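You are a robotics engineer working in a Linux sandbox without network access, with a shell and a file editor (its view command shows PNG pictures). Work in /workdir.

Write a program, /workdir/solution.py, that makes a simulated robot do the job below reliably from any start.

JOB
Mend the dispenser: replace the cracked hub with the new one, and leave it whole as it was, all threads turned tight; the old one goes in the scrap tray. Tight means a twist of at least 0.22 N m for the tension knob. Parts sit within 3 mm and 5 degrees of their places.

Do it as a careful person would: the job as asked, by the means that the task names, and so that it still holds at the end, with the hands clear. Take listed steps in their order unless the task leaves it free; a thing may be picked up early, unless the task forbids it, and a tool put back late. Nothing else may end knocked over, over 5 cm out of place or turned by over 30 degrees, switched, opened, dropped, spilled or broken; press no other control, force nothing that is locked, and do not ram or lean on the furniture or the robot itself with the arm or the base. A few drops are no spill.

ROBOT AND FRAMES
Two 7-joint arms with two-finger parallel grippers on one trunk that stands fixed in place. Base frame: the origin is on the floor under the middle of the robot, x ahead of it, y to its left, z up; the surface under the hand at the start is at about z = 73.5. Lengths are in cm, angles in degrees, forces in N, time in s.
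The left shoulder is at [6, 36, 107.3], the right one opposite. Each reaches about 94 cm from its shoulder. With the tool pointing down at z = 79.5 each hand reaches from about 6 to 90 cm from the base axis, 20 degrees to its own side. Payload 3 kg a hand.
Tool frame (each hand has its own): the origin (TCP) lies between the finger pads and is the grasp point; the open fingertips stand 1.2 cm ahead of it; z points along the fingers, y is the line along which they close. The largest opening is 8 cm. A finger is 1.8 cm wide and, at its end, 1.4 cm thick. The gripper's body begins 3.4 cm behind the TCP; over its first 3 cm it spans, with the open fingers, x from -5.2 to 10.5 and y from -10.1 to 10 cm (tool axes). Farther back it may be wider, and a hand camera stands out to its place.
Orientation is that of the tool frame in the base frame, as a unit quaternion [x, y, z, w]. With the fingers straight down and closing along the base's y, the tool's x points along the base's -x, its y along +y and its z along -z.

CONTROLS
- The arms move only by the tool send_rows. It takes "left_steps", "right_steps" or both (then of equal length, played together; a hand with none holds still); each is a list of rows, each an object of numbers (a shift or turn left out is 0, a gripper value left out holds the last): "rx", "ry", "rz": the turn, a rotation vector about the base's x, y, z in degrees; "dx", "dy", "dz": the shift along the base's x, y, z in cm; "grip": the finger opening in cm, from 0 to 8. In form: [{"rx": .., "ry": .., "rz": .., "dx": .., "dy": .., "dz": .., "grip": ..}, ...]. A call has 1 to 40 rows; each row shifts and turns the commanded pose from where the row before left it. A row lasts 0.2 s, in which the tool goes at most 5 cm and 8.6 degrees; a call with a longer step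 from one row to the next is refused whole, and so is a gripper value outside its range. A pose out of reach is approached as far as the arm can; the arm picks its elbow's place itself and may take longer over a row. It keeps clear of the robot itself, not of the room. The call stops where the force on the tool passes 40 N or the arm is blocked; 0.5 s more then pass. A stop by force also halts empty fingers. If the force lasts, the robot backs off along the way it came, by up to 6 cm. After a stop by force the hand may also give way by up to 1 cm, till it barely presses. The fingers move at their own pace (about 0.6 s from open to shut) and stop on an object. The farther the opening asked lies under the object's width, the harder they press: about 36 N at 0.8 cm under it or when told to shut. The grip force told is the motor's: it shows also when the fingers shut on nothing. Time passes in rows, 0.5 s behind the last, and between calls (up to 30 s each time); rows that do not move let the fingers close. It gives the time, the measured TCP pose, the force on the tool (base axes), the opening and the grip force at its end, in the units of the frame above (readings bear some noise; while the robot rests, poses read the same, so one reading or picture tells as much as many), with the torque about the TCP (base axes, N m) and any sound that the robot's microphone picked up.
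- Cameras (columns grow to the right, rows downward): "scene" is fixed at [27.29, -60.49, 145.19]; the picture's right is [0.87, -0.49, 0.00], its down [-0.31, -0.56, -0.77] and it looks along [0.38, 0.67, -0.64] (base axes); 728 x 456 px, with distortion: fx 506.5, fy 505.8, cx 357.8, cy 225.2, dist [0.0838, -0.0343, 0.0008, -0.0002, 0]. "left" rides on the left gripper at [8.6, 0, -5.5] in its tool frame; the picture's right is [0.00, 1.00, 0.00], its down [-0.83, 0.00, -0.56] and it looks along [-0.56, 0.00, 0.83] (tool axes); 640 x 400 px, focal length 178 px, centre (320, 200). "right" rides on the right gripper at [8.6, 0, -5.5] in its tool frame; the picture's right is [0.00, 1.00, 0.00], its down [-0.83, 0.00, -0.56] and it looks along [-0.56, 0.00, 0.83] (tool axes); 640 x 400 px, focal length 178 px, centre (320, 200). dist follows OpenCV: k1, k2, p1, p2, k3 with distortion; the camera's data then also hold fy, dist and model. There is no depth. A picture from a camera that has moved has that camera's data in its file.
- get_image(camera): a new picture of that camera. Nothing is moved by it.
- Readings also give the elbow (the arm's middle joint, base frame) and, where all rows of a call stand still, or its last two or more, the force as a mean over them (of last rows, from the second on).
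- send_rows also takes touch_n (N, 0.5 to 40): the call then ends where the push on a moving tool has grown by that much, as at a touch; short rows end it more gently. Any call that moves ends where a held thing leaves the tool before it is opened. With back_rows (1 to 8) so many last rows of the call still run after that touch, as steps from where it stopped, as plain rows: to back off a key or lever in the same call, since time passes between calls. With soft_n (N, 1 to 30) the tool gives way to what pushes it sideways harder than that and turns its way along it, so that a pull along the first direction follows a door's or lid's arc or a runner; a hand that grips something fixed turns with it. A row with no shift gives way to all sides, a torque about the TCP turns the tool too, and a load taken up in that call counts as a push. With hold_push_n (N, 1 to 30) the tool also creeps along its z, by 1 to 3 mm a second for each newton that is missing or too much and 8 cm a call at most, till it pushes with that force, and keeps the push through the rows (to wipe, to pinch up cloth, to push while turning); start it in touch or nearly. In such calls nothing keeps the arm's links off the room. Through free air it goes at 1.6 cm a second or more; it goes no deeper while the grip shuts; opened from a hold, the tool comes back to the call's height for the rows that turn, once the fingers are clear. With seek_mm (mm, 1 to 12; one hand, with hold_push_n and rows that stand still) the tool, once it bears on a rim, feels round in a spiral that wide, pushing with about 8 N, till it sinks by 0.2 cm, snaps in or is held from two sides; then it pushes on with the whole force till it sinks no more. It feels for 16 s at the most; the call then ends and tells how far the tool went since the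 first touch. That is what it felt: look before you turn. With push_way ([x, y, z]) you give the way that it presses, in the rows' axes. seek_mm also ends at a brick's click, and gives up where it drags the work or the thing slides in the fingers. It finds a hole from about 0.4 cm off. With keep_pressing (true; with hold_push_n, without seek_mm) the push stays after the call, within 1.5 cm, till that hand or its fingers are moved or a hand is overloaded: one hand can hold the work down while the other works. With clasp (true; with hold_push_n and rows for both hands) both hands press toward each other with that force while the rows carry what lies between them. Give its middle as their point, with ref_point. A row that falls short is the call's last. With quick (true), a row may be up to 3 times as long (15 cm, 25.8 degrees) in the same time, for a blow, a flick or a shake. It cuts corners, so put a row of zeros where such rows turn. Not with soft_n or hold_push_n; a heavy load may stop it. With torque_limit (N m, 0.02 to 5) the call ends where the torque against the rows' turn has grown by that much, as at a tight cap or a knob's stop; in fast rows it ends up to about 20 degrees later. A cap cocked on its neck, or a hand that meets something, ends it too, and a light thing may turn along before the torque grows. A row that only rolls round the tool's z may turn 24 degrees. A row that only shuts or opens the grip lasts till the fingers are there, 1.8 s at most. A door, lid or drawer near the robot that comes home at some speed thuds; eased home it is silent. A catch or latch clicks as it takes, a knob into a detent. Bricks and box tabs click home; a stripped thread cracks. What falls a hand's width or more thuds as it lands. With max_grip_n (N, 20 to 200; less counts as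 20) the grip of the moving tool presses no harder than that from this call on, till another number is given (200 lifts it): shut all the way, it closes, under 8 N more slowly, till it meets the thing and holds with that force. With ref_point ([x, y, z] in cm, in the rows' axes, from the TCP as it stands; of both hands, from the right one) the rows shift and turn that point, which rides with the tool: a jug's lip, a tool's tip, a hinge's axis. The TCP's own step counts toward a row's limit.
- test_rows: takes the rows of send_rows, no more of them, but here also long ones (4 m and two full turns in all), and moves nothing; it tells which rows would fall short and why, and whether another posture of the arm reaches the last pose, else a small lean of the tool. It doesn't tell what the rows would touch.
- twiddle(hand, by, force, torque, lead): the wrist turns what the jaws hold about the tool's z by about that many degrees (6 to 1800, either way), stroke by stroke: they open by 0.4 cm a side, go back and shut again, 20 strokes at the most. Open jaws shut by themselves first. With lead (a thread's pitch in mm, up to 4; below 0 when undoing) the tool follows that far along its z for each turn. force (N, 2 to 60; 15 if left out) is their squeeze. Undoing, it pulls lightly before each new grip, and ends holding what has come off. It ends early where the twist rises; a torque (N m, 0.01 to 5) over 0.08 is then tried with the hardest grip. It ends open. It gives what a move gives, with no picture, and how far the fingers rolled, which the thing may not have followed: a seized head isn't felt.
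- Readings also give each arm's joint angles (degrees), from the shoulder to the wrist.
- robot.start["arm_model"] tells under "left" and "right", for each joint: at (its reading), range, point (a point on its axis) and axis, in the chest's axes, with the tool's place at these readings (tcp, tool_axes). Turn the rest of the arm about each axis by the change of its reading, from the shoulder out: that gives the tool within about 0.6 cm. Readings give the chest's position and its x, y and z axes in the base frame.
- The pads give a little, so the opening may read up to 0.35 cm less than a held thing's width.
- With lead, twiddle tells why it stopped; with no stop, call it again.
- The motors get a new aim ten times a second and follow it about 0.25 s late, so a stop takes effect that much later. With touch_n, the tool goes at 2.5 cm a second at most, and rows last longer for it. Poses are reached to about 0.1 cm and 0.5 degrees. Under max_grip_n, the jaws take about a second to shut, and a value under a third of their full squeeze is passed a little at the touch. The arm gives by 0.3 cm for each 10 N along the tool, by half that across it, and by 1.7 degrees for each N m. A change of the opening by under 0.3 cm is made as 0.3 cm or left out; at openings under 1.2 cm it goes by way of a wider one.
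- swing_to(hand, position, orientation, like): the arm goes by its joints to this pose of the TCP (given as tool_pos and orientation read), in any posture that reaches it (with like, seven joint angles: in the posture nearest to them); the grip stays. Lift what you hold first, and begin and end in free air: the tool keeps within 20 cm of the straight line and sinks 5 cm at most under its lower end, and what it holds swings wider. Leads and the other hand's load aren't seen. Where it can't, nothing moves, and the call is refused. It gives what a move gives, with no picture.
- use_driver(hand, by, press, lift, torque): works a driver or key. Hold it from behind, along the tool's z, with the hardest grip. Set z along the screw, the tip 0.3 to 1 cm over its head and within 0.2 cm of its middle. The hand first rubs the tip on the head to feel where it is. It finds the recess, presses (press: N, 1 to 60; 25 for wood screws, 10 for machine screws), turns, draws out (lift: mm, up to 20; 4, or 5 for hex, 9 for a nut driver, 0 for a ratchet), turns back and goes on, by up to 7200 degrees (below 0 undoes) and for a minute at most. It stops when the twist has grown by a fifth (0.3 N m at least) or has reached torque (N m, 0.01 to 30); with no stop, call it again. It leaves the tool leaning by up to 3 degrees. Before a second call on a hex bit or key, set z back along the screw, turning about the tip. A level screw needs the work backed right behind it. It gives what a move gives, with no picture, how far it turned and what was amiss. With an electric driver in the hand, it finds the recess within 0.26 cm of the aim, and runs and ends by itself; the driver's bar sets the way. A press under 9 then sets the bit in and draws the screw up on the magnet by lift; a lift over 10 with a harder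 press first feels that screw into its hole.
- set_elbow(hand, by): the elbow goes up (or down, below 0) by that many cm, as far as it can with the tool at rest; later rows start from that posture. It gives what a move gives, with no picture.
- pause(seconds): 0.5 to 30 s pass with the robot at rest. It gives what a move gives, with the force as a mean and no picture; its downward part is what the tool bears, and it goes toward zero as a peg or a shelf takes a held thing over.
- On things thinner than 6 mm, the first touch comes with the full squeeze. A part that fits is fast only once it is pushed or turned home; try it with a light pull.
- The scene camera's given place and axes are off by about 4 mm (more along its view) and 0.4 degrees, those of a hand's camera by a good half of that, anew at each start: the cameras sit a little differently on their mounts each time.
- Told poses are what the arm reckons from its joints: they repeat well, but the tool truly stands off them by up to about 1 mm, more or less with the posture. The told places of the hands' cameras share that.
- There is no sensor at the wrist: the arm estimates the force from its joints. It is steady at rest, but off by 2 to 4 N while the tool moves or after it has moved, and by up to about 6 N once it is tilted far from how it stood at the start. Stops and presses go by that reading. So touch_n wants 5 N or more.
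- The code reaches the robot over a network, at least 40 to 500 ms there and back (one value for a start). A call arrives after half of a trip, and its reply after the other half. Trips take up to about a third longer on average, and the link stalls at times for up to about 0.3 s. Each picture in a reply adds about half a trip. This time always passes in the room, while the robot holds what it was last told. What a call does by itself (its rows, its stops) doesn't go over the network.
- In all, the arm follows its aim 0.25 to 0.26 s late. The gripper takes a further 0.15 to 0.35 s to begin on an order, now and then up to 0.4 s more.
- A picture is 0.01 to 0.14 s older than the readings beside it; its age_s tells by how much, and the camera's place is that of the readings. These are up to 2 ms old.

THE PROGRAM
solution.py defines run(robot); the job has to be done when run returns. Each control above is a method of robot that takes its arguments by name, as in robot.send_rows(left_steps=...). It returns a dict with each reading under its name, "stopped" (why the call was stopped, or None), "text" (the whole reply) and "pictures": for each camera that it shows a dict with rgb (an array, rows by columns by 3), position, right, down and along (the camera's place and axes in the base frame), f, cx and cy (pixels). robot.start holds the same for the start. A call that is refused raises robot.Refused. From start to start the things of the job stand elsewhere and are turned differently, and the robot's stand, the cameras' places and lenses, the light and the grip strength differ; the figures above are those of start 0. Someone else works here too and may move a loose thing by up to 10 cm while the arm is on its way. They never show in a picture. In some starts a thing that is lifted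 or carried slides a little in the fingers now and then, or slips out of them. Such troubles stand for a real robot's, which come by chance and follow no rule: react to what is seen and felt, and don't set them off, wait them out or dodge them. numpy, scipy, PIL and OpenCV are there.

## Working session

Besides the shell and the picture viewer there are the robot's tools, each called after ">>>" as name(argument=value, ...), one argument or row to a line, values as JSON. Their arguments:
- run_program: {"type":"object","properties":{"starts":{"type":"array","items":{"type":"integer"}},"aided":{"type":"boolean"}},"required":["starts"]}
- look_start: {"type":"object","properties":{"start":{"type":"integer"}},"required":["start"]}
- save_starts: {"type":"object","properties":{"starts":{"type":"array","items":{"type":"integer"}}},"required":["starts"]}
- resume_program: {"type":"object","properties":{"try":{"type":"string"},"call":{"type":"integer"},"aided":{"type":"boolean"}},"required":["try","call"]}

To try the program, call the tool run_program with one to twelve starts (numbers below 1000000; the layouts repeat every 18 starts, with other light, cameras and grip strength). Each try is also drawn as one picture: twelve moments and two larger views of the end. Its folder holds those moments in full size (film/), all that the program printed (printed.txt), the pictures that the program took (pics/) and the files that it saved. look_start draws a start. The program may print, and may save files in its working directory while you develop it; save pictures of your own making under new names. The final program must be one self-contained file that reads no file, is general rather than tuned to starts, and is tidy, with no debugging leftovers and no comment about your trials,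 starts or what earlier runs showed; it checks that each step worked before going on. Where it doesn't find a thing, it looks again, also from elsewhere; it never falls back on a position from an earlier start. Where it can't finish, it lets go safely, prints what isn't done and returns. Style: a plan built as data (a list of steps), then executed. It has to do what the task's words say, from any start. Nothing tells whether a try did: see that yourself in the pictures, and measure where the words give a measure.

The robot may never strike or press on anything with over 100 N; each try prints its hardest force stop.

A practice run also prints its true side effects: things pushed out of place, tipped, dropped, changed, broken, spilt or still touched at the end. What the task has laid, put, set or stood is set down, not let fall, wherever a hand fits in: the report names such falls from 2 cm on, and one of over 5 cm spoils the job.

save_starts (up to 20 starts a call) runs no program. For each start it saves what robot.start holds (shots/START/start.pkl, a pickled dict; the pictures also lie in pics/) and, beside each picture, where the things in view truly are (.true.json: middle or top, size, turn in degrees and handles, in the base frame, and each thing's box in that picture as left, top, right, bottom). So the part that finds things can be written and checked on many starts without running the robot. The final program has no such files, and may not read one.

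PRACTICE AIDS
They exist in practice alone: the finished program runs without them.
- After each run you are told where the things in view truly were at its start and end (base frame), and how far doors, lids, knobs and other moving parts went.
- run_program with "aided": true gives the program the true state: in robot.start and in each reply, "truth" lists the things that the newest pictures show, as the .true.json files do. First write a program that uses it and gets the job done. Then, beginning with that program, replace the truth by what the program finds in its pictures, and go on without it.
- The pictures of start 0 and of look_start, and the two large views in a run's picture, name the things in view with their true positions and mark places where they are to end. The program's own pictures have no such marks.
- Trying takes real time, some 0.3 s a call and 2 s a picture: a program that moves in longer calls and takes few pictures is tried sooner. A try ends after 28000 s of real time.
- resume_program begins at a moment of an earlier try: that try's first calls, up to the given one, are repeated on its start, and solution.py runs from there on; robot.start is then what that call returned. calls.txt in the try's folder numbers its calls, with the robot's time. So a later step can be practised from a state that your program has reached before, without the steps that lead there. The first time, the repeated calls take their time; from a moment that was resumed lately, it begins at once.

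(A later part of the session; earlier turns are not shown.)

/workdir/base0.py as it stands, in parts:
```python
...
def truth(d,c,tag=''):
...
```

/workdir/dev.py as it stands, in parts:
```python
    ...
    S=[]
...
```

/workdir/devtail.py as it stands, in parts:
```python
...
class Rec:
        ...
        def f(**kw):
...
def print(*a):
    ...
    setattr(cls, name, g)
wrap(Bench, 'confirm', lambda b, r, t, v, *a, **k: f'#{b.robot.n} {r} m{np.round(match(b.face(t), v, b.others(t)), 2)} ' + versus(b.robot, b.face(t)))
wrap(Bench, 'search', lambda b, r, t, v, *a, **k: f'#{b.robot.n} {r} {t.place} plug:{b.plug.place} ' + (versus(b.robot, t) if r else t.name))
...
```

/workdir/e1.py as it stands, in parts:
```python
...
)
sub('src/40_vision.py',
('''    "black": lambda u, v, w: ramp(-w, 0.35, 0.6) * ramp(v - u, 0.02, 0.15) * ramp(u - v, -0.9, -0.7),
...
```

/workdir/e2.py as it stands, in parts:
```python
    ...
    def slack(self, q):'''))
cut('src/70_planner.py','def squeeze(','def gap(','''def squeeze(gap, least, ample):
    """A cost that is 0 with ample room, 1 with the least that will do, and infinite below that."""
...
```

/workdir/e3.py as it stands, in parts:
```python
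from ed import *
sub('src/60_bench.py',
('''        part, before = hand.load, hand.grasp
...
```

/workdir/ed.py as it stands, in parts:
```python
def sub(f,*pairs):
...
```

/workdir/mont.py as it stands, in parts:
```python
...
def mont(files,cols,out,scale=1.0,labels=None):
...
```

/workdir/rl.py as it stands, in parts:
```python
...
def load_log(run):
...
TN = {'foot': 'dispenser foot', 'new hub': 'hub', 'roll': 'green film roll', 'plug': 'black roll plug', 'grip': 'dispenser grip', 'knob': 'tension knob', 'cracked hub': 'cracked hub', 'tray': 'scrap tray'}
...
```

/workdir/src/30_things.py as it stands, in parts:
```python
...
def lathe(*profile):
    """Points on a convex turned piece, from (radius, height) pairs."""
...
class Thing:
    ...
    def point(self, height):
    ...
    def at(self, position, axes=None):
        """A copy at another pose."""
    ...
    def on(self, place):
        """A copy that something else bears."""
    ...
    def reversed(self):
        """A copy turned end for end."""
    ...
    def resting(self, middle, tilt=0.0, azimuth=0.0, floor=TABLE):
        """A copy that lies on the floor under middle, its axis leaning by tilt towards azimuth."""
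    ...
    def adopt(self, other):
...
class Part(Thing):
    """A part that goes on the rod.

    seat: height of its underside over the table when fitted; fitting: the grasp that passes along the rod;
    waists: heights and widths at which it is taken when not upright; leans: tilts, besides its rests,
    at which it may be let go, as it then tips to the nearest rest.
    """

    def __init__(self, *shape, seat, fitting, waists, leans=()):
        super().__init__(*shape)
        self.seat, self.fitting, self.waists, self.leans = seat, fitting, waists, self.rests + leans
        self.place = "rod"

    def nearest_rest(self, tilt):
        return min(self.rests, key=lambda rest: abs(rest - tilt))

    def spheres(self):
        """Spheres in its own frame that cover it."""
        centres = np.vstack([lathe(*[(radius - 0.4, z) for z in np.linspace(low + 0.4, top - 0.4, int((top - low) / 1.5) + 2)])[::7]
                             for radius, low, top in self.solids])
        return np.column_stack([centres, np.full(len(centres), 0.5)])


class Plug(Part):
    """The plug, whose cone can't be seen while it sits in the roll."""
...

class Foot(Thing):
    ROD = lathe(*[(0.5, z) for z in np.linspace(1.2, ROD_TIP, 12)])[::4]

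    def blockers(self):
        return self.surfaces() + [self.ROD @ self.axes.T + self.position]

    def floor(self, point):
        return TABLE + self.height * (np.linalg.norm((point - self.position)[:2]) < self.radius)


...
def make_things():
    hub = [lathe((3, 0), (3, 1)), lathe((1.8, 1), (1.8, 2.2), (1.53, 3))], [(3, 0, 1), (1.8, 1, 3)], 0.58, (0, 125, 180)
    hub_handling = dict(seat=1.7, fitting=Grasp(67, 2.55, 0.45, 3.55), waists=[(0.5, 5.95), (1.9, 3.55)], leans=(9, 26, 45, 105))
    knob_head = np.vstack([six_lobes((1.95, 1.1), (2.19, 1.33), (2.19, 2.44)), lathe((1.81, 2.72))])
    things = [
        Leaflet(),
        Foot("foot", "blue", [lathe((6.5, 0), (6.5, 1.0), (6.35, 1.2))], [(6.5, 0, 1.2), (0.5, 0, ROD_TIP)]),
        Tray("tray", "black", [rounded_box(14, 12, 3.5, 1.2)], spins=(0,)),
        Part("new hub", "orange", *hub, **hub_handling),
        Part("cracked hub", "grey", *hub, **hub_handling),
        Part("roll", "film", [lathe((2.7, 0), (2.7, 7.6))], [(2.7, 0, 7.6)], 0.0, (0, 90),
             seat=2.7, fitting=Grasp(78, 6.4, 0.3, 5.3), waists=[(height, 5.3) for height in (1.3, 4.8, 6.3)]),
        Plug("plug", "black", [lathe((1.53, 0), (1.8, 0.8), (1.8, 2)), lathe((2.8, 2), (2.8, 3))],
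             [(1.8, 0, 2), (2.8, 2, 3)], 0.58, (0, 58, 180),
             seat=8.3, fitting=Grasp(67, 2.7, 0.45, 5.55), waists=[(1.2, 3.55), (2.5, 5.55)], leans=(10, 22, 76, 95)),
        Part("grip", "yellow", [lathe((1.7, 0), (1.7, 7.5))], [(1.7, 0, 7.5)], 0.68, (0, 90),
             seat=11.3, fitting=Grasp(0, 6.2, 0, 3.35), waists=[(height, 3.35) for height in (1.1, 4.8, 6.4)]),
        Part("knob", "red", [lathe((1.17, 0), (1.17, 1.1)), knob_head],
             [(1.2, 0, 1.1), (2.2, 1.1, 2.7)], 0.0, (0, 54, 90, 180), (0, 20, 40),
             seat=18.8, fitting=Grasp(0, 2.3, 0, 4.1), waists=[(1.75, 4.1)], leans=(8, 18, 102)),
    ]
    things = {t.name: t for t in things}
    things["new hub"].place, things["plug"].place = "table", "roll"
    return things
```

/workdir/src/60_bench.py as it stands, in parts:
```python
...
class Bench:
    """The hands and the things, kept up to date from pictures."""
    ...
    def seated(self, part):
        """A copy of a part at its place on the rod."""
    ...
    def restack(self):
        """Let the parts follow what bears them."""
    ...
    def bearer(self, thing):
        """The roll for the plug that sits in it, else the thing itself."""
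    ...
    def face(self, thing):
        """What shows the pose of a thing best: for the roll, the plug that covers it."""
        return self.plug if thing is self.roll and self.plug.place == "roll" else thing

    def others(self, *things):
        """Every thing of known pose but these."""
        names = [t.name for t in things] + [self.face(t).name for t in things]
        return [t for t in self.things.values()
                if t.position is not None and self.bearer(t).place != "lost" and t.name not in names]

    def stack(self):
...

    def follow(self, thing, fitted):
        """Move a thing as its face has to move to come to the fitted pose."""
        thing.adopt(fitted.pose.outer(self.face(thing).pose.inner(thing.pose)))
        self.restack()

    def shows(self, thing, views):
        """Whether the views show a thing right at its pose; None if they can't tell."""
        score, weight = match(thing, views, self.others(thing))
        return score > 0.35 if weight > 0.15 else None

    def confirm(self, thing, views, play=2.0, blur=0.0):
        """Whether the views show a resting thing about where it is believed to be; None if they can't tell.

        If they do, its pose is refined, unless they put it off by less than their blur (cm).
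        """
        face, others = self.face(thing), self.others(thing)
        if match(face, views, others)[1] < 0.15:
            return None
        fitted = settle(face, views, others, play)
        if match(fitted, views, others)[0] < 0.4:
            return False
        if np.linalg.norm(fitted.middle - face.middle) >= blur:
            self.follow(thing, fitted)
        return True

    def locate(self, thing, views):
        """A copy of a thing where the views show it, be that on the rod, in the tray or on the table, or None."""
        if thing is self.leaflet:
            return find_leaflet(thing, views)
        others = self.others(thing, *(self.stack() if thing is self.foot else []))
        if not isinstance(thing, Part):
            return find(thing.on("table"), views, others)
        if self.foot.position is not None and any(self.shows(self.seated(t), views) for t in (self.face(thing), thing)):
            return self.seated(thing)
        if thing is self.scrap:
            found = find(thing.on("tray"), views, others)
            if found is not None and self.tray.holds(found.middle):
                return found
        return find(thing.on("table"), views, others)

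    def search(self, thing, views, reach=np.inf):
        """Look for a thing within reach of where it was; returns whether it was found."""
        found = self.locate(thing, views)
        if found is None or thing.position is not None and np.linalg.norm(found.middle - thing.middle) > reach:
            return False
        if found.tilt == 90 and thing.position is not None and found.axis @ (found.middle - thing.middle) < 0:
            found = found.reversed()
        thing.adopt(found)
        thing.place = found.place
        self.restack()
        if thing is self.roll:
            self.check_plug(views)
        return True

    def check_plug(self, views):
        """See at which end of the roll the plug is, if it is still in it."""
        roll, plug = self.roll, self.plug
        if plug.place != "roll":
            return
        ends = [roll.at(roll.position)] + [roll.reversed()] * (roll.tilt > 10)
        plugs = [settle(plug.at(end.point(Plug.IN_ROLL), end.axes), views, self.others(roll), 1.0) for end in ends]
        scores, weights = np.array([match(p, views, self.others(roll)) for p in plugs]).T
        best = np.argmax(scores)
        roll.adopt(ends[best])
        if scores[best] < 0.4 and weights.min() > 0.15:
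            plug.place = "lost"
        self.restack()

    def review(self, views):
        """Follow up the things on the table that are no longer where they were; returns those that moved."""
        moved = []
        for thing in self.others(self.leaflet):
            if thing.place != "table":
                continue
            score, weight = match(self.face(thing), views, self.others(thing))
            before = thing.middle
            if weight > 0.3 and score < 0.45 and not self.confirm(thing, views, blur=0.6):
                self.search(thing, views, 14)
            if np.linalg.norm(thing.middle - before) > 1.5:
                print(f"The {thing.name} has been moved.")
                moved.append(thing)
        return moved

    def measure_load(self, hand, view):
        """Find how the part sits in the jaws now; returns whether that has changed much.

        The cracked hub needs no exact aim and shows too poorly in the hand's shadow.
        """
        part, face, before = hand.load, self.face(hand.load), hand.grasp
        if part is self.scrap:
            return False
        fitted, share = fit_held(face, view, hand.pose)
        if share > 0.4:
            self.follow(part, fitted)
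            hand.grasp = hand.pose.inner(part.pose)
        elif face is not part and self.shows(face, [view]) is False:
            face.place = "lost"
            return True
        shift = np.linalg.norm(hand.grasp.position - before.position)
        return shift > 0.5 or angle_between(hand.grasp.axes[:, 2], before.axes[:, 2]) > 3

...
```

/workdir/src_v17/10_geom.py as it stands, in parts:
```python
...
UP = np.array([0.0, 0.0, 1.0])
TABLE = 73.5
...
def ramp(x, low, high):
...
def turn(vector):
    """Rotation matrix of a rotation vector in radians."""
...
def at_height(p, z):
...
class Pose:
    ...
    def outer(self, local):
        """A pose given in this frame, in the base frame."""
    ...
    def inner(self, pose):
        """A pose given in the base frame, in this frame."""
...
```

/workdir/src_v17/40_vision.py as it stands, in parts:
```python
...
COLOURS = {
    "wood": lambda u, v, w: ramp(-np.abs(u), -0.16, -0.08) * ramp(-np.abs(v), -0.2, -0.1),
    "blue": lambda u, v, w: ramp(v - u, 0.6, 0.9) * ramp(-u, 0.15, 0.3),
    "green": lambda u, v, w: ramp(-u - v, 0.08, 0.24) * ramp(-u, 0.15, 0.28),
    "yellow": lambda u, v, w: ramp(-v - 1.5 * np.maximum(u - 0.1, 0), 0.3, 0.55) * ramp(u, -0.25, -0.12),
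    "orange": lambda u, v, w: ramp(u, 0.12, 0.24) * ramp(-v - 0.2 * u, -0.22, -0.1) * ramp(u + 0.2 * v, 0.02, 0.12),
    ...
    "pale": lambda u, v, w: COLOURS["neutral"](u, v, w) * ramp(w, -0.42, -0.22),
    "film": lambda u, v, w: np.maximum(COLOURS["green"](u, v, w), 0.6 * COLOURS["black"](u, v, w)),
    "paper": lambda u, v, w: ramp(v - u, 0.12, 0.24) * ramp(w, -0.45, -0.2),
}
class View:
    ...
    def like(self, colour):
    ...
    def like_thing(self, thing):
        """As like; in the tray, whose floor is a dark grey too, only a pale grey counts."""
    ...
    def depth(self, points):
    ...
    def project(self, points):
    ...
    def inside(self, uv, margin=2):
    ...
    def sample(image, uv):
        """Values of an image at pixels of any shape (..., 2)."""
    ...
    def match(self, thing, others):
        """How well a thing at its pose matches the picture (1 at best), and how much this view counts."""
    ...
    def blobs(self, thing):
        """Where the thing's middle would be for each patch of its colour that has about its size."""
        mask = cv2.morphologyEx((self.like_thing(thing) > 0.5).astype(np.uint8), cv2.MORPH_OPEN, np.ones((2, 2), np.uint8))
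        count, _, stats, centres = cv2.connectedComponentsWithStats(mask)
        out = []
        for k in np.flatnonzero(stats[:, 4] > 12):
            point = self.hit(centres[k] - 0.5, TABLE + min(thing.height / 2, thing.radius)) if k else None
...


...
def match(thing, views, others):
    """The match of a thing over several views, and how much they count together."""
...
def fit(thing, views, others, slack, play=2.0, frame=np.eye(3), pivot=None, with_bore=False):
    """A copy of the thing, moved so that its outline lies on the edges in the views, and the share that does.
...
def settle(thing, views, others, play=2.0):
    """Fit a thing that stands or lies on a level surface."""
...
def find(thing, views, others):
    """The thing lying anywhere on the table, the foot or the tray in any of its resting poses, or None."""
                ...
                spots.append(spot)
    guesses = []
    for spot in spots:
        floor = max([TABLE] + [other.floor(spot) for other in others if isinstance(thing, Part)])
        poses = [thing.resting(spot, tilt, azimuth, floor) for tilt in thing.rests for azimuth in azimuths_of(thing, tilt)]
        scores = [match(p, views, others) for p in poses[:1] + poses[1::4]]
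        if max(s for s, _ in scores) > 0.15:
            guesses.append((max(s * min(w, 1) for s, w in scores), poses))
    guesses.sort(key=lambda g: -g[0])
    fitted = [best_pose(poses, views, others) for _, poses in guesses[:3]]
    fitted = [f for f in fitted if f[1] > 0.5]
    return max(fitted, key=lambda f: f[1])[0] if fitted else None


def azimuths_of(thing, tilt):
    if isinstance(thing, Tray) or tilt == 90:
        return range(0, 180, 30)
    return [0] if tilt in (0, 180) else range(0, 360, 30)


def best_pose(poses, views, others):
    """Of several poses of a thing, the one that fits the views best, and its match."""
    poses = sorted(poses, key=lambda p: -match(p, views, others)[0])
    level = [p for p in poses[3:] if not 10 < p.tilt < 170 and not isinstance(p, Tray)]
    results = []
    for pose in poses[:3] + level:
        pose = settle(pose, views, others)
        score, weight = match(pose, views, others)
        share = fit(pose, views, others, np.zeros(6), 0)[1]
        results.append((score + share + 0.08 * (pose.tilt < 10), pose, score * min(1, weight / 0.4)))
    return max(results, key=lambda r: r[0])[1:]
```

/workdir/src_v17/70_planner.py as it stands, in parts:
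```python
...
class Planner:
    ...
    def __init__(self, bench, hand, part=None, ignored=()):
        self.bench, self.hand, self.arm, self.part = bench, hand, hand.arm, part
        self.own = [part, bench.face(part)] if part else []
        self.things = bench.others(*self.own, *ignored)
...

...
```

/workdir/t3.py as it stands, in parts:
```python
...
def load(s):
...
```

```bash
cd /workdir; cat > ds.py <<'EOF'
# data set of dropped parts
import re
from rl import *
def build():
    D=[]
    for d in sorted(glob.glob('runs/019*')+glob.glob('runs/020*')+glob.glob('runs/021*')):
        L=open(d+'/dev.txt').read().split('\n'); out,view=load_log(d[5:])
        g=[int(l.split()[1]) for l in L if l.startswith('GENERAL')]
        if not g: continue
        M={'left':np.zeros(6),'right':np.zeros(6),'scene':np.zeros(6)}
        for l in L:
            if l.startswith('MOUNT'): m=np.array(eval(re.search(r'\[.*\]',l)[0])); m[3:]=np.radians(m[3:]); M[l.split()[1]]=m
        close={}
        for l in L:
            if l.startswith('CLOSE'): close.setdefault(' '.join(l.split()[1:-1]),[]).append(int(l.split()[-1]))
        cn=sum(close.values(),[]); gen=[n for n in sorted(out) if n>g[0] and n not in cn]
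        T={}
        for n in sorted(out):
            for t in out[n][1].get('truth',[]): T[t['name']]=t
        D.append(dict(run=d[5:],M=M,close=close,gen=gen,T=T))
    pickle.dump(D,open('v/ds.pkl','wb'))
def world(r):
    X=make_things(); T=r['T']
    for n,k in TN.items():
        t=T.get(k); x=X[n]
        if not t: x.place='lost'; continue
        c=np.array(t['centre'])
        if n=='foot': x.position=at_height(c,TABLE)
        elif n=='tray': x.position=at_height(c,TABLE); x.axes=turn(UP*np.radians(t['yaw']))
        else:
            x.axes=turn([0,np.radians(t['tilt']),0]); x.position=c-x.axis*x.height/2
            x.place='rod' if np.hypot(*(c-T['dispenser foot']['centre'])[:2])<0.5 else 'table' if c[2]>73 else 'lost'
            x.true_tilt=t['tilt']; x.true=c
    if X['plug'].position is not None and np.linalg.norm(X['plug'].middle-X['roll'].middle)<4.2: X['plug'].place='roll'
    return X
def runs():
    for r in pickle.load(open('v/ds.pkl','rb')):
        out,view=load_log(r['run']); yield r,world(r),(lambda n,view=view,out=out,r=r: view(n,r['M'][out[n][0]]))
if __name__=='__main__':
    build(); ims=[]; labels=[]; from mont import mont
    for r,X,view in runs():
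        for name,ns in r['close'].items():
            x=X[name]
            if x.place!='table' or x.true_tilt<5 and not(name=='roll' and X['plug'].place!='roll'): continue
            v=view(ns[0]); u=v.project(x.true).astype(int); im=np.pad(v.rgb[...,::-1].astype(np.uint8),((70,70),(70,70),(0,0)))
            ims.append(np.ascontiguousarray(im[u[1]+10:u[1]+130,u[0]+10:u[0]+130])); labels.append(f"{r['run'][2]}_{r['run'][9:]} {x.true_tilt} n{len(ns)}")
    print(len(ims)); mont(ims,8,'v/z.png',1.3,labels)
EOF
python ds.py
```

```text
27
```

View /workdir/v/z.png

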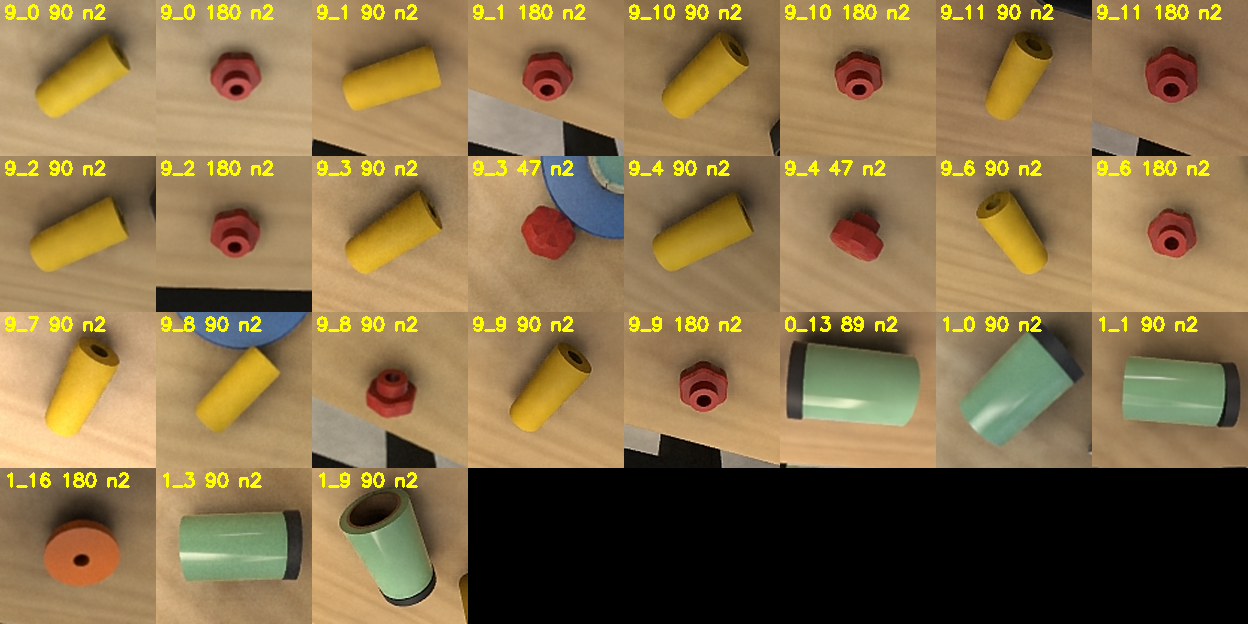

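```bash
cd /workdir; sed -i 's/(0, 54, 90, 180), (0, 20, 40)/(0, 47, 90, 180), (0, 20, 40)/' src/30_things.py; cat > t23.py <<'EOF'
from ds import *
from collections import Counter
mode=sys.argv[1]; C=Counter(); bad=[]; t0=time.time(); E=[]
for r,X,view in runs():
    for name,x in X.items():
        if not isinstance(x,Part) or x.place!='table': continue
        others=[o for o in X.values() if o is not x and o.position is not None and o.place!='lost' and not(name=='roll' and o.place=='roll') and not (isinstance(o,Part) and 10<o.true_tilt<170)]
        if mode=='close':
            if len(r['close'].get(name,[]))<2: continue
            sets=[[view(n) for n in r['close'][name]]]
        else:
            g=r['gen']; sets=[[view(a),view(b)] for a,b in zip(g[0::2],g[1::2])]
            sets=[s for s in sets if s[0].inside(s[0].project(x.true),15) and np.linalg.norm((s[0].eye-x.true)[:2])<35][:1]
        for V in sets:
            p=make_things()[name].on('table'); f=find(p,V,others)
            tt=p.nearest_rest(x.true_tilt)
            if f is None: res='none'
            elif np.linalg.norm(f.middle-x.true)>2.5: res='far'
            elif abs(f.tilt-tt)>12: res=f'as{f.tilt:.0f}'
            else: res='ok'; E.append(np.linalg.norm((f.middle-x.true)[:2]))
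            C[name,tt,res]+=1
            if res!='ok': bad.append((r['run'],name,x.true_tilt,res))
print(sorted(C.items())); print(bad); print('err',np.percentile(E,[50,90,100]).round(2),'%.0fs'%(time.time()-t0))
EOF
(python t23.py close > v/a.txt &  python t23.py far > v/b.txt; wait); cat v/a.txt v/b.txt
```

```text
[(('cracked hub', 0, 'ok'), 6), (('grip', 0, 'ok'), 2), (('grip', 90, 'ok'), 11), (('knob', 0, 'ok'), 1), (('knob', 47, 'as0'), 1), (('knob', 47, 'ok'), 1), (('knob', 90, 'as0'), 1), (('knob', 180, 'ok'), 7), (('new hub', 0, 'ok'), 15), (('new hub', 180, 'ok'), 1), (('roll', 0, 'none'), 2), (('roll', 0, 'ok'), 4), (('roll', 90, 'ok'), 5)]
[('019_start4', 'knob', 47, 'as0'), ('019_start8', 'knob', 90, 'as0'), ('021_start16', 'roll', 0, 'none'), ('021_start7', 'roll', 0, 'none')]
err [0.07 0.2  1.16] 39s
[(('cracked hub', 0, 'ok'), 6), (('grip', 0, 'none'), 1), (('grip', 0, 'ok'), 10), (('grip', 90, 'none'), 1), (('grip', 90, 'ok'), 10), (('knob', 0, 'ok'), 12), (('knob', 47, 'as0'), 1), (('knob', 47, 'ok'), 1), (('knob', 90, 'as48'), 1), (('knob', 180, 'as0'), 1), (('knob', 180, 'ok'), 6), (('new hub', 0, 'as180'), 2), (('new hub', 0, 'far'), 3), (('new hub', 0, 'ok'), 15), (('new hub', 125, 'as0'), 1), (('new hub', 180, 'as125'), 1), (('roll', 0, 'none'), 1), (('roll', 0, 'ok'), 5), (('roll', 90, 'ok'), 5)]
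[('019_start1', 'knob', 180, 'as0'), ('019_start3', 'knob', 47, 'as0'), ('019_start7', 'grip', 90, 'none'), ('019_start8', 'new hub', 0, 'far'), ('019_start8', 'knob', 90, 'as48'), ('020_start13', 'new hub', 125, 'as0'), ('021_start1', 'new hub', 0, 'as180'), ('021_start14', 'new hub', 0, 'far'), ('021_start16', 'new hub', 180, 'as125'), ('021_start4', 'new hub', 0, 'far'), ('021_start7', 'new hub', 0, 'as180'), ('021_start7', 'roll', 0, 'none'), ('021_start7', 'grip', 0, 'none')]
err [0.1  0.63 1.16] 180s
```

```bash
cd /workdir; cat > t24.py <<'EOF'
from ds import *
from mont import mont
items=[]
out,view=load_log('018_start39')
for n in (201,204,205,208): items.append((view(n),np.array([50,11.1,77.3])))
for r,X,view in runs():
    if r['run'] in('021_start16','021_start7','021_start10'):
        for n in r['close'].get('roll',[])[:2]: items.append((view(n),X['roll'].true))
ims=[];ms=[]
for v,c in items[:10]:
    u=v.project(c).astype(int); R=int(6.5*v.focal[0]/v.depth(c))
    crop=lambda a: cv2.resize(np.pad(a,((200,200),(200,200),(0,0)))[u[1]+200-R:u[1]+200+R,u[0]+200-R:u[0]+200+R],(125,125),interpolation=cv2.INTER_NEAREST)
    ims.append(crop(v.rgb[...,::-1].astype(np.uint8))); ms.append(crop(np.dstack([v.like('film')*255]*3).astype(np.uint8)))
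    o=[]
    for rad,z in((1.0,7.6),(1.9,7.6),(2.35,7.6),(3.6,0)):
        P=lathe((rad,z))+c-UP*3.8; t=v.sample(v.tone,v.project(P)); o.append(str(np.median(t,0).round(2)))
    print(*o)
mont(ims+ms,len(ims),'v/z.png',1.0,[''] *20)
EOF
python t24.py
```

```text
[ 0.13 -0.07 -1.5 ] [ 0.08 -0.06 -0.57] [-0.34  0.07  0.19] [-0.03  0.04 -0.23]
[ 0.09 -0.03 -1.1 ] [-0.1   0.01 -0.14] [-0.32  0.07  0.25] [-0.01 -0.01 -0.11]
[ 0.07 -0.12 -1.53] [-0.06  0.09 -0.23] [-0.19  0.21  0.42] [-0.03  0.07 -0.16]
[ 0.07 -0.09 -1.35] [-0.05  0.06 -0.21] [-0.2   0.24  0.5 ] [-0.02  0.06 -0.15]
[-0.16  0.29 -0.7 ] [-0.15  0.28 -0.71] [-0.15  0.28 -0.7 ] [-0.01 -0.   -0.38]
[-0.14  0.28 -0.66] [-0.14  0.27 -0.64] [-0.14  0.27 -0.65] [-0.03  0.04 -0.42]
[-0.18  0.31 -0.87] [-0.16  0.3  -0.92] [-0.16  0.3  -0.94] [-0.02  0.   -0.43]
[-0.17  0.33 -1.23] [-0.17  0.32 -1.15] [-0.17  0.32 -1.13] [-0.04  0.13 -0.71]
[-0.14  0.27 -0.68] [-0.12  0.26 -0.89] [-0.11  0.25 -1.1 ] [-0.   -0.02 -0.32]
[-0.15  0.3  -1.07] [-0.15  0.3  -0.93] [-0.15  0.29 -0.94] [-0.02  0.04 -0.44]
```

View /workdir/v/z.png

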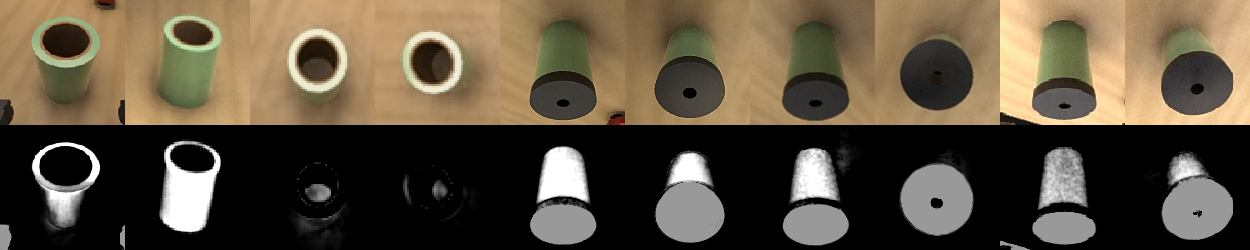

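```bash
cd /workdir; cat > /tmp/e.py <<'EOF'
import sys; sys.path.insert(0,'/workdir')
from ed import *
sub('src/40_vision.py',
('''    "film": lambda u, v, w: np.maximum(COLOURS["green"](u, v, w), 0.6 * COLOURS["black"](u, v, w)),
''','''    "hollow": lambda u, v, w: ramp(-w, 0.7, 1.0),
    "glare": lambda u, v, w: COLOURS["neutral"](u, v, w) * ramp(w, 0.15, 0.3),
    "film": lambda u, v, w: np.max([COLOURS[colour](u, v, w) for colour in ("green", "black", "hollow", "glare")], 0),
'''),
('''        mask = cv2.morphologyEx((self.like_thing(thing) > 0.5).astype(np.uint8), cv2.MORPH_OPEN, np.ones((2, 2), np.uint8))
''','''        like = self.like("green") if isinstance(thing, Roll) else self.like_thing(thing)
        mask = cv2.morphologyEx((like > 0.4).astype(np.uint8), cv2.MORPH_OPEN, np.ones((2, 2), np.uint8))
'''))
s=open('src/40_vision.py').read()
a=s.index("    guesses = []\n")
s=s[:a]+'''    guesses = []
    for spot in spots:
        poses = resting_poses(thing, spot, others)
        scores = [match(p, views, others) for p in poses[:1] + poses[1::4]]
        if max(s for s, _ in scores) > 0.15:
            guesses.append((max(s * min(w, 1) for s, w in scores), poses))
    guesses.sort(key=lambda g: -g[0])
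    fitted = [best_fit(sorted(poses, key=lambda p: -match(p, views, others)[0])[:3] + poses[:1], views, others)
              for _, poses in guesses[:3]]
    pose, score = max(fitted, key=lambda f: f[1], default=(None, 0))
    if score > 0.4 and isinstance(thing, Part):
        pose, score = best_fit([pose] + resting_poses(thing, pose.middle, others), views, others, 1.2)
    return pose if score > 0.5 else None


def resting_poses(thing, spot, others):
    """The ways in which a thing can rest at a spot, the upright one first."""
    floor = max([TABLE] + [other.floor(spot) for other in others if isinstance(thing, Part)])
    return [thing.resting(spot, tilt, azimuth, floor) for tilt in thing.rests
            for azimuth in (range(0, 360, 30) if tilt % 180 else range(0, 180, 30) if isinstance(thing, Tray) else [0])]


def best_fit(poses, views, others, play=2.0):
    """Of several poses of a thing, the one that fits the views best, and its match."""
    results = []
    for pose in poses:
        pose = settle(pose, views, others, play)
        score, weight = match(pose, views, others)
        share = fit(pose, views, others, np.zeros(6), 0)[1]
        results.append((0.5 * score + share + 0.03 * (pose.tilt < 10), pose, score * min(1, weight / 0.4)))
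    return max(results, key=lambda r: r[0])[1:]

'''
open('src/40_vision.py','w').write(s)
sub('src/30_things.py',
('''class Foot(Thing):''','''class Roll(Part):
    """The roll, whose outline takes in the plug while that sits in it."""
    CAP = lathe((2.8, 7.6), (2.8, 8.6))
    plug = None

    def surfaces(self):
        return super().surfaces() + [self.CAP @ self.axes.T + self.position] * (self.plug.place == "roll")


class Foot(Thing):'''),
('Part("roll", "film"','Roll("roll", "film"'),
('''    things["new hub"].place, things["plug"].place = "table", "roll"
''','''    things["new hub"].place, things["plug"].place, things["roll"].plug = "table", "roll", things["plug"]
'''))
EOF
python /tmp/e.py; sed -i "s/p=make_things()\[name\].on('table')/p=x.on('table')/" t23.py; (python t23.py close > v/a.txt &  python t23.py far > v/b.txt; wait); cat v/a.txt v/b.txt
```

```text
[(('cracked hub', 0, 'ok'), 6), (('grip', 0, 'ok'), 2), (('grip', 90, 'ok'), 11), (('knob', 0, 'ok'), 1), (('knob', 47, 'ok'), 2), (('knob', 90, 'ok'), 1), (('knob', 180, 'ok'), 7), (('new hub', 0, 'ok'), 15), (('new hub', 180, 'ok'), 1), (('roll', 0, 'ok'), 6), (('roll', 90, 'ok'), 5)]
[]
err [0.07 0.13 1.13] 184s
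[(('cracked hub', 0, 'ok'), 6), (('grip', 0, 'none'), 1), (('grip', 0, 'ok'), 10), (('grip', 90, 'none'), 1), (('grip', 90, 'ok'), 10), (('knob', 0, 'ok'), 12), (('knob', 47, 'ok'), 2), (('knob', 90, 'ok'), 1), (('knob', 180, 'as0'), 1), (('knob', 180, 'ok'), 6), (('new hub', 0, 'as180'), 2), (('new hub', 0, 'far'), 3), (('new hub', 0, 'ok'), 15), (('new hub', 125, 'ok'), 1), (('new hub', 180, 'as125'), 1), (('roll', 0, 'ok'), 6), (('roll', 90, 'ok'), 5)]
[('019_start1', 'knob', 180, 'as0'), ('019_start7', 'grip', 90, 'none'), ('019_start8', 'new hub', 0, 'far'), ('021_start1', 'new hub', 0, 'as180'), ('021_start14', 'new hub', 0, 'far'), ('021_start16', 'new hub', 180, 'as125'), ('021_start4', 'new hub', 0, 'far'), ('021_start7', 'new hub', 0, 'as180'), ('021_start7', 'grip', 0, 'none')]
err [0.1  0.24 0.95] 422s
```

```bash
cd /workdir; cat > /tmp/e.py <<'EOF'
import sys; sys.path.insert(0,'/workdir')
from ed import *
sub('src/40_vision.py',
('0.5 * score + share + 0.03 * (pose.tilt < 10)','0.5 * score + share + 0.12 * (pose.tilt < 10) / max(weight, 0.5)'),
('''    """Of several poses of a thing, the one that fits the views best, and its match."""''','''    """Of several poses of a thing, the one that fits the views best, and its match; in doubt the upright one."""'''))
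sub('src/30_things.py',
('''    at which it may be let go, as it then tips to the nearest rest.
''','''    at which it may be let go, as it then tips to the nearest rest; inspected: whether its rest is known for sure.
'''),
('''        self.place = "rod"

    def nearest_rest''','''        self.place, self.inspected = "rod", False

    def nearest_rest'''))
sub('src/60_bench.py',
('''        """What shows the pose of a thing best: for the roll, the plug that covers it."""
        return self.plug if thing is self.roll and self.plug.place == "roll" else thing
''','''        """What shows the pose of a thing best: for the upright roll, the plug that covers it."""
        return self.plug if thing is self.roll and self.plug.place == "roll" and thing.tilt < 45 else thing
'''),
('''        names = [t.name for t in things] + [self.face(t).name for t in things]
        return [t for t in self.things.values()
                if t.position is not None and self.bearer(t).place != "lost" and t.name not in names]
''','''        names = {t.name for t in things}
        return [t for t in self.things.values()
                if t.position is not None and self.bearer(t).place != "lost" and not names & {t.name, self.bearer(t).name}]
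'''),
('''        thing.place = found.place
        self.restack()
''','''        thing.place, thing.inspected = found.place, False
        self.restack()
'''),
('''        if found.tilt == 90 and thing.position is not None and found.axis @ (found.middle - thing.middle) < 0:
            found = found.reversed()
''',''),
('''        ends = [roll.at(roll.position)] + [roll.reversed()] * (roll.tilt > 10)
        plugs = [settle(plug.at(end.point(Plug.IN_ROLL), end.axes), views, self.others(roll), 1.0) for end in ends]
        scores, weights = np.array([match(p, views, self.others(roll)) for p in plugs]).T
''','''        others = self.others(roll)
        ends = [roll.at(roll.position)] + ([settle(roll.reversed(), views, others)] if roll.tilt > 10 else [])
        plugs = [settle(plug.at(end.point(Plug.IN_ROLL), end.axes), views, others, 0.5) for end in ends]
        scores, weights = np.array([match(p, views, others) for p in plugs]).T
'''),
('''        if self.foot.position is not None and any(self.shows(self.seated(t), views) for t in (self.face(thing), thing)):
''','''        if self.foot.position is not None and self.shows(self.seated(thing), views):
'''))
sub('src/70_planner.py',
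('self.own = [part, bench.face(part)] if part else []','self.own = [t for t in bench.things.values() if bench.bearer(t) is part]'))
EOF
python /tmp/e.py; cat > t25.py <<'EOF'
from ds import *
from mont import mont
ims=[]
for r,X,view in runs():
    b=Bench.__new__(Bench); b.things=X; X['leaflet'].place='lost'
    b.leaflet,b.foot,b.tray,b.scrap,b.roll,b.plug,b.knob=(X[n] for n in ("leaflet","foot","tray","cracked hub","roll","plug","knob"))
    x=X['roll']
    if x.place!='table' or len(r['close'].get('roll',[]))<2: continue
    V=[view(n) for n in r['close']['roll']]; X['plug'].place='roll'; tp=getattr(X['plug'],'true',x.true+UP*3.3)
    ok=b.search(x,V,14); print(r['run'],ok,x.place,round(x.tilt),X['plug'].place,(x.middle-x.true).round(2),(X['plug'].middle-tp).round(2),end=' ')
    for v in V: b.confirm(x,[v]); print((x.middle-x.true).round(2)[:2],end=' ')
    print()
out,view=load_log('018_start39')
for ns in ([201],[204,205,206],[208,209],[171],[173],[147],[149]):
  for plugged in ('roll','lost'):
    X=make_things(); b.things=X; b.leaflet,b.foot,b.tray,b.scrap,b.roll,b.plug,b.knob=(X[n] for n in ("leaflet","foot","tray","cracked hub","roll","plug","knob"))
    for t in X.values(): t.place='lost'
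    X['plug'].place=plugged; V=[view(n) for n in ns if n in out]; T={}
    for v in V: T.update(v.truth)
    ok=b.search(b.roll,V); print(ns,plugged,ok,ok and (round(b.roll.tilt),b.plug.place,(b.roll.middle-T['green film roll']['centre']).round(2)))
EOF
python t25.py
```

```text
020_start12 True table 0 roll [-0.02  0.07  0.  ] [-0.02 -0.03  0.  ] [-0.03  0.02] [-0.02  0.1 ] 
020_start13 True table 90 roll [ 0.23  0.31 -0.  ] [ 0.2   0.31 -0.1 ] [0.33 0.28] [ 0.07 -0.3 ] 
021_start0 True table 90 roll [ 0.   -0.06  0.1 ] [ 0.01 -0.06  0.  ] [ 0.02 -0.04] [-0.01 -0.09] 
021_start1 True table 90 roll [ 0.05 -0.12  0.1 ] [-0.11  0.14  0.1 ] [ 0.05 -0.1 ] [ 0.07 -0.14] 
021_start10 True table 0 roll [-0.11  0.02  0.  ] [-0.01  0.02  0.  ] [-0.66 -0.43] [-0.12  0.03] 
021_start14 True table 0 roll [0.   0.01 0.  ] [0.   0.01 0.  ] [ 0.01 -0.03] [-0.02  0.04] 
021_start16 True table 0 roll [-0.03 -0.09  0.  ] [0.07 0.01 0.  ] [-0.57 -0.89] [-0.04 -0.06] 
021_start3 True table 90 roll [-0.05 -0.01  0.1 ] [-0.19  0.18  0.1 ] [-0.06  0.03] [-0.01 -0.07] 
021_start4 True table 0 roll [-0.13  0.02  0.  ] [-0.03  0.02  0.  ] [-0.75 -0.73] [-0.12  0.03] 
021_start7 True table 0 roll [ 0.   -0.06 -0.  ] [-0.1   0.04 -0.  ] [-1.07 -0.89] [ 0.03 -0.1 ] 
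021_start9 True table 90 roll [ 0.02 -0.18  0.1 ] [-0.05 -0.07  0.1 ] [ 0.12 -0.04] [ 0.04 -0.2 ] 
[201] roll False False
[201] lost True (0, 'lost', array([ 0.51, -0.72,  0.  ]))
[204, 205, 206] roll True (0, 'lost', array([ 0.22, -0.36, -0.  ]))
[204, 205, 206] lost True (0, 'lost', array([ 0.15, -0.06,  0.  ]))
[208, 209] roll True (0, 'lost', array([ 0.07,  0.35, -0.  ]))
[208, 209] lost True (0, 'lost', array([-0.01, -0.02,  0.  ]))
[171] roll True (90, 'lost', array([ 0.41,  0.04, -0.  ]))
[171] lost True (90, 'lost', array([ 0.26, -0.4 , -0.  ]))
[173] roll True (90, 'lost', array([-0.17,  0.33, -0.  ]))
[173] lost True (90, 'lost', array([0.05, 0.13, 0.  ]))
[147] roll False False
[147] lost False False
[149] roll True (90, 'lost', array([-0.45, -0.88,  0.  ]))
[149] lost True (90, 'lost', array([ 0.21, -0.13,  0.  ]))
```

```bash
cd /workdir; cat > /tmp/e.py <<'EOF'
import sys; sys.path.insert(0,'/workdir')
from ed import *
sub('src/40_vision.py',
('''    "film": lambda u, v, w: np.max([COLOURS[colour](u, v, w) for colour in ("green", "black", "hollow", "glare")], 0),
''','''    "film": lambda u, v, w: np.max([COLOURS[colour](u, v, w) for colour in ("green", "dark", "glare")], 0),
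'''),
('''    "hollow": lambda u, v, w: ramp(-w, 0.7, 1.0),
''','''    "dark": lambda u, v, w: np.maximum(COLOURS["black"](u, v, w), ramp(-w, 0.7, 1.0)),
'''))
sub('src/30_things.py',('Plug("plug", "black"','Plug("plug", "dark"'))
sub('src/60_bench.py',
('''    def follow(self, thing, fitted):
        """Move a thing as its face has to move to come to the fitted pose."""
        thing.adopt(fitted.pose.outer(self.face(thing).pose.inner(thing.pose)))
        self.restack()

''',''),
('''        face, others = self.face(thing), self.others(thing)
        if match(face, views, others)[1] < 0.15:
            return None
        fitted = settle(face, views, others, play)
''','''        others = self.others(thing)
        if match(thing, views, others)[1] < 0.15:
            return None
        fitted = settle(thing, views, others, play)
'''),
('''        if np.linalg.norm(fitted.middle - face.middle) >= blur:
            self.follow(thing, fitted)
''','''        if np.linalg.norm(fitted.middle - thing.middle) >= blur:
            thing.adopt(fitted)
            self.restack()
'''),
('match(self.face(thing), views, self.others(thing))','match(thing, views, self.others(thing))'),
('''            self.follow(part, fitted)
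''','''            part.adopt(fitted.pose.outer(face.pose.inner(part.pose)))
            self.restack()
'''))
EOF
python /tmp/e.py; sed -i 's/match(b.face(t), v, b.others(t))/match(t, v, b.others(t))/; s/versus(b.robot, b.face(t)))/versus(b.robot, t))/' devtail.py; cat >> t25.py <<'EOF'
print('plug alone')
for n in sorted(out):
    if n<144 or out[n][0]=='right': continue
    v=view(n); t=v.truth.get('black roll plug')
    if not t: continue
    p=make_things()['plug'].on('table'); f=find(p,[v],[])
    print(n,out[n][0][0],round(np.linalg.norm(v.eye-t['centre'])),None if f is None else (round(f.tilt),(f.middle-t['centre']).round(1).tolist()[:2]),end='; ')
EOF
python t25.py | sed 's/array//; s/  */ /g'; python t22.py | cut -c1-75 | sed -n '1~3p'
```

```text
020_start12 True table 0 roll [-0.02 0.07 0. ] [-0.02 -0.03 0. ] [-0.02 0.03] [-0.02 0.1 ] 
020_start13 True table 90 roll [ 0.23 0.31 -0. ] [ 0.2 0.31 -0.1 ] [0.33 0.28] [ 0.07 -0.3 ] 
021_start0 True table 90 roll [ 0. -0.06 0.1 ] [ 0.01 -0.06 0. ] [ 0.02 -0.04] [-0.01 -0.09] 
021_start1 True table 90 roll [ 0.05 -0.12 0.1 ] [-0.11 0.14 0.1 ] [ 0.05 -0.1 ] [ 0.07 -0.14] 
021_start10 True table 0 roll [-0.11 0.02 0. ] [-0.01 0.02 0. ] [-0.08 0.01] [-0.12 0.04] 
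021_start14 True table 0 roll [0. 0.01 0. ] [0. 0.01 0. ] [ 0.02 -0.02] [-0.02 0.04] 
021_start16 True table 0 roll [-0.03 -0.09 0. ] [0.07 0.01 0. ] [-0.05 -0.19] [-0.04 -0.05] 
021_start3 True table 90 roll [-0.05 -0.01 0.1 ] [-0.19 0.18 0.1 ] [-0.06 0.03] [-0.01 -0.07] 
021_start4 True table 0 roll [-0.13 0.02 0. ] [-0.03 0.02 0. ] [-0.16 -0.02] [-0.12 0.03] 
021_start7 True table 0 roll [ 0. -0.06 -0. ] [-0.1 0.04 -0. ] [-0.03 -0.06] [ 0.03 -0.1 ] 
021_start9 True table 90 roll [ 0.02 -0.18 0.1 ] [-0.05 -0.07 0.1 ] [ 0.12 -0.04] [ 0.04 -0.2 ] 
[201] roll False False
[201] lost True (0, 'lost', ([ 0.51, -0.72, 0. ]))
[204, 205, 206] roll True (0, 'lost', ([ 0.22, -0.36, -0. ]))
[204, 205, 206] lost True (0, 'lost', ([ 0.15, -0.06, 0. ]))
[208, 209] roll True (0, 'lost', ([ 0.07, 0.35, -0. ]))
[208, 209] lost True (0, 'lost', ([-0.01, -0.02, 0. ]))
[171] roll True (90, 'lost', ([ 0.41, 0.04, -0. ]))
[171] lost True (90, 'lost', ([ 0.26, -0.4 , -0. ]))
[173] roll True (90, 'roll', ([ 0.83, -0.54, -0. ]))
[173] lost True (90, 'lost', ([0.05, 0.13, 0. ]))
[147] roll False False
[147] lost False False
[149] roll True (90, 'lost', ([-0.45, -0.88, 0. ]))
[149] lost True (90, 'lost', ([ 0.21, -0.13, 0. ]))
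plug alone
146 l 46 (0, [0.8, 0.7]); 147 s 71 None; 149 l 28 (58, [1.9, 14.1]); 154 l 30 (58, [28.2, -10.9]); 157 l 37 None; 158 s 71 (0, [44.8, -78.1]); 159 l 37 None; 161 l 37 None; 162 s 71 (0, [44.8, -78.1]); 167 l 37 None; 170 l 48 (180, [0.1, 0.5]); 171 s 71 (0, [44.7, -78.1]); 173 l 35 (58, [-18.2, -27.9]); 181 s 71 (0, [44.8, -78.1]); 182 l 48 (180, [0.1, 0.5]); 185 l 48 (180, [0.1, 0.5]); 186 s 71 (0, [44.8, -78.1]); 188 l 35 (58, [-19.2, -28.6]); 193 l 35 None; 195 l 44 (180, [0.6, 0.3]); 196 s 71 (0, [44.7, -78.1]); 201 l 46 (180, [0.6, 0.5]); 204 s 71 (0, [44.8, -78.1]); 205 l 60 (180, [0.3, 0.1]); 208 l 51 (0, [-0.8, -0.6]); 209 s 71 (0, [44.8, -78.2]); 211 l 69 (58, [-19.7, -28.7]); 212 s 71 (0, [44.8, -78.2]); 214 l 62 (0, [-1.1, -1.2]); 215 s 71 (0, [44.7, -78.1]); 217 s 71 (0, [44.8, -78.1]); 218 l 62 (0, [-1.1, -1.2]); 221 l 62 (0, [-1.1, -1.2]); 222 s 71 (0, [44.8, -78.1]); 224 s 71 (0, [44.8, -78.1]); 225 l 62 (0, [-1.1, -1.2]); 228 l 62 (0, [-1.1, -1.2]); 229 s 71 (0, [44.7, -78.1]); 231 s 71 (0, [44.8, -78.2]); 232 l 62 (0, [-1.1, -1.2]); 235 l 62 (0, [-1.1, -1.2]); 236 s 71 (0, [44.8, -78.2]); 238 s 71 (0, [44.8, -78.1]); 239 l 62 (0, [-1.1, -1.2]); 242 l 62 (0, [-1.1, -1.2]); 243 s 71 (0, [44.8, -78.1]); 245 s 71 (0, [44.8, -78.1]); 246 l 62 (0, [-1.1, -1.2]); 249 l 62 (0, [-1.1, -1.2]); 250 s 71 (0, [44.7, -78.1]); 252 s 71 (0, [44.8, -78.1]); 253 l 62 (0, [-1.1, -1.2]); 256 l 62 (0, [-1.1, -1.2]); 257 s 71 (0, [44.7, -78.1]); _start0 0.98 0.98 | fixed 0.98 0.97 | dz -0.00 shift 0.01 tilt 0.1
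start12 0.88 0.84 | fixed 0.88 0.84 | dz 0.00 shift 0.01 tilt 0.1
start15 0.98 0.96 | fixed 0.98 0.85 | dz 0.00 shift 0.04 tilt 0.1
_start5 0.94 0.97 | fixed 0.94 0.97 | dz 0.00 shift 0.02 tilt 0.1
start18 0.94 0.94 | fixed 0.94 0.90 | dz 0.01 shift 0.03 tilt 0.3
start21 0.99 0.98 | fixed 0.99 0.90 | dz 0.01 shift 0.04 tilt 0.1
start24 0.98 0.96 | fixed 0.98 0.96 | dz 0.01 shift 0.01 tilt 0.1
start27 0.97 0.97 | fixed 0.97 0.76 | dz 0.01 shift 0.07 tilt 0.1
```

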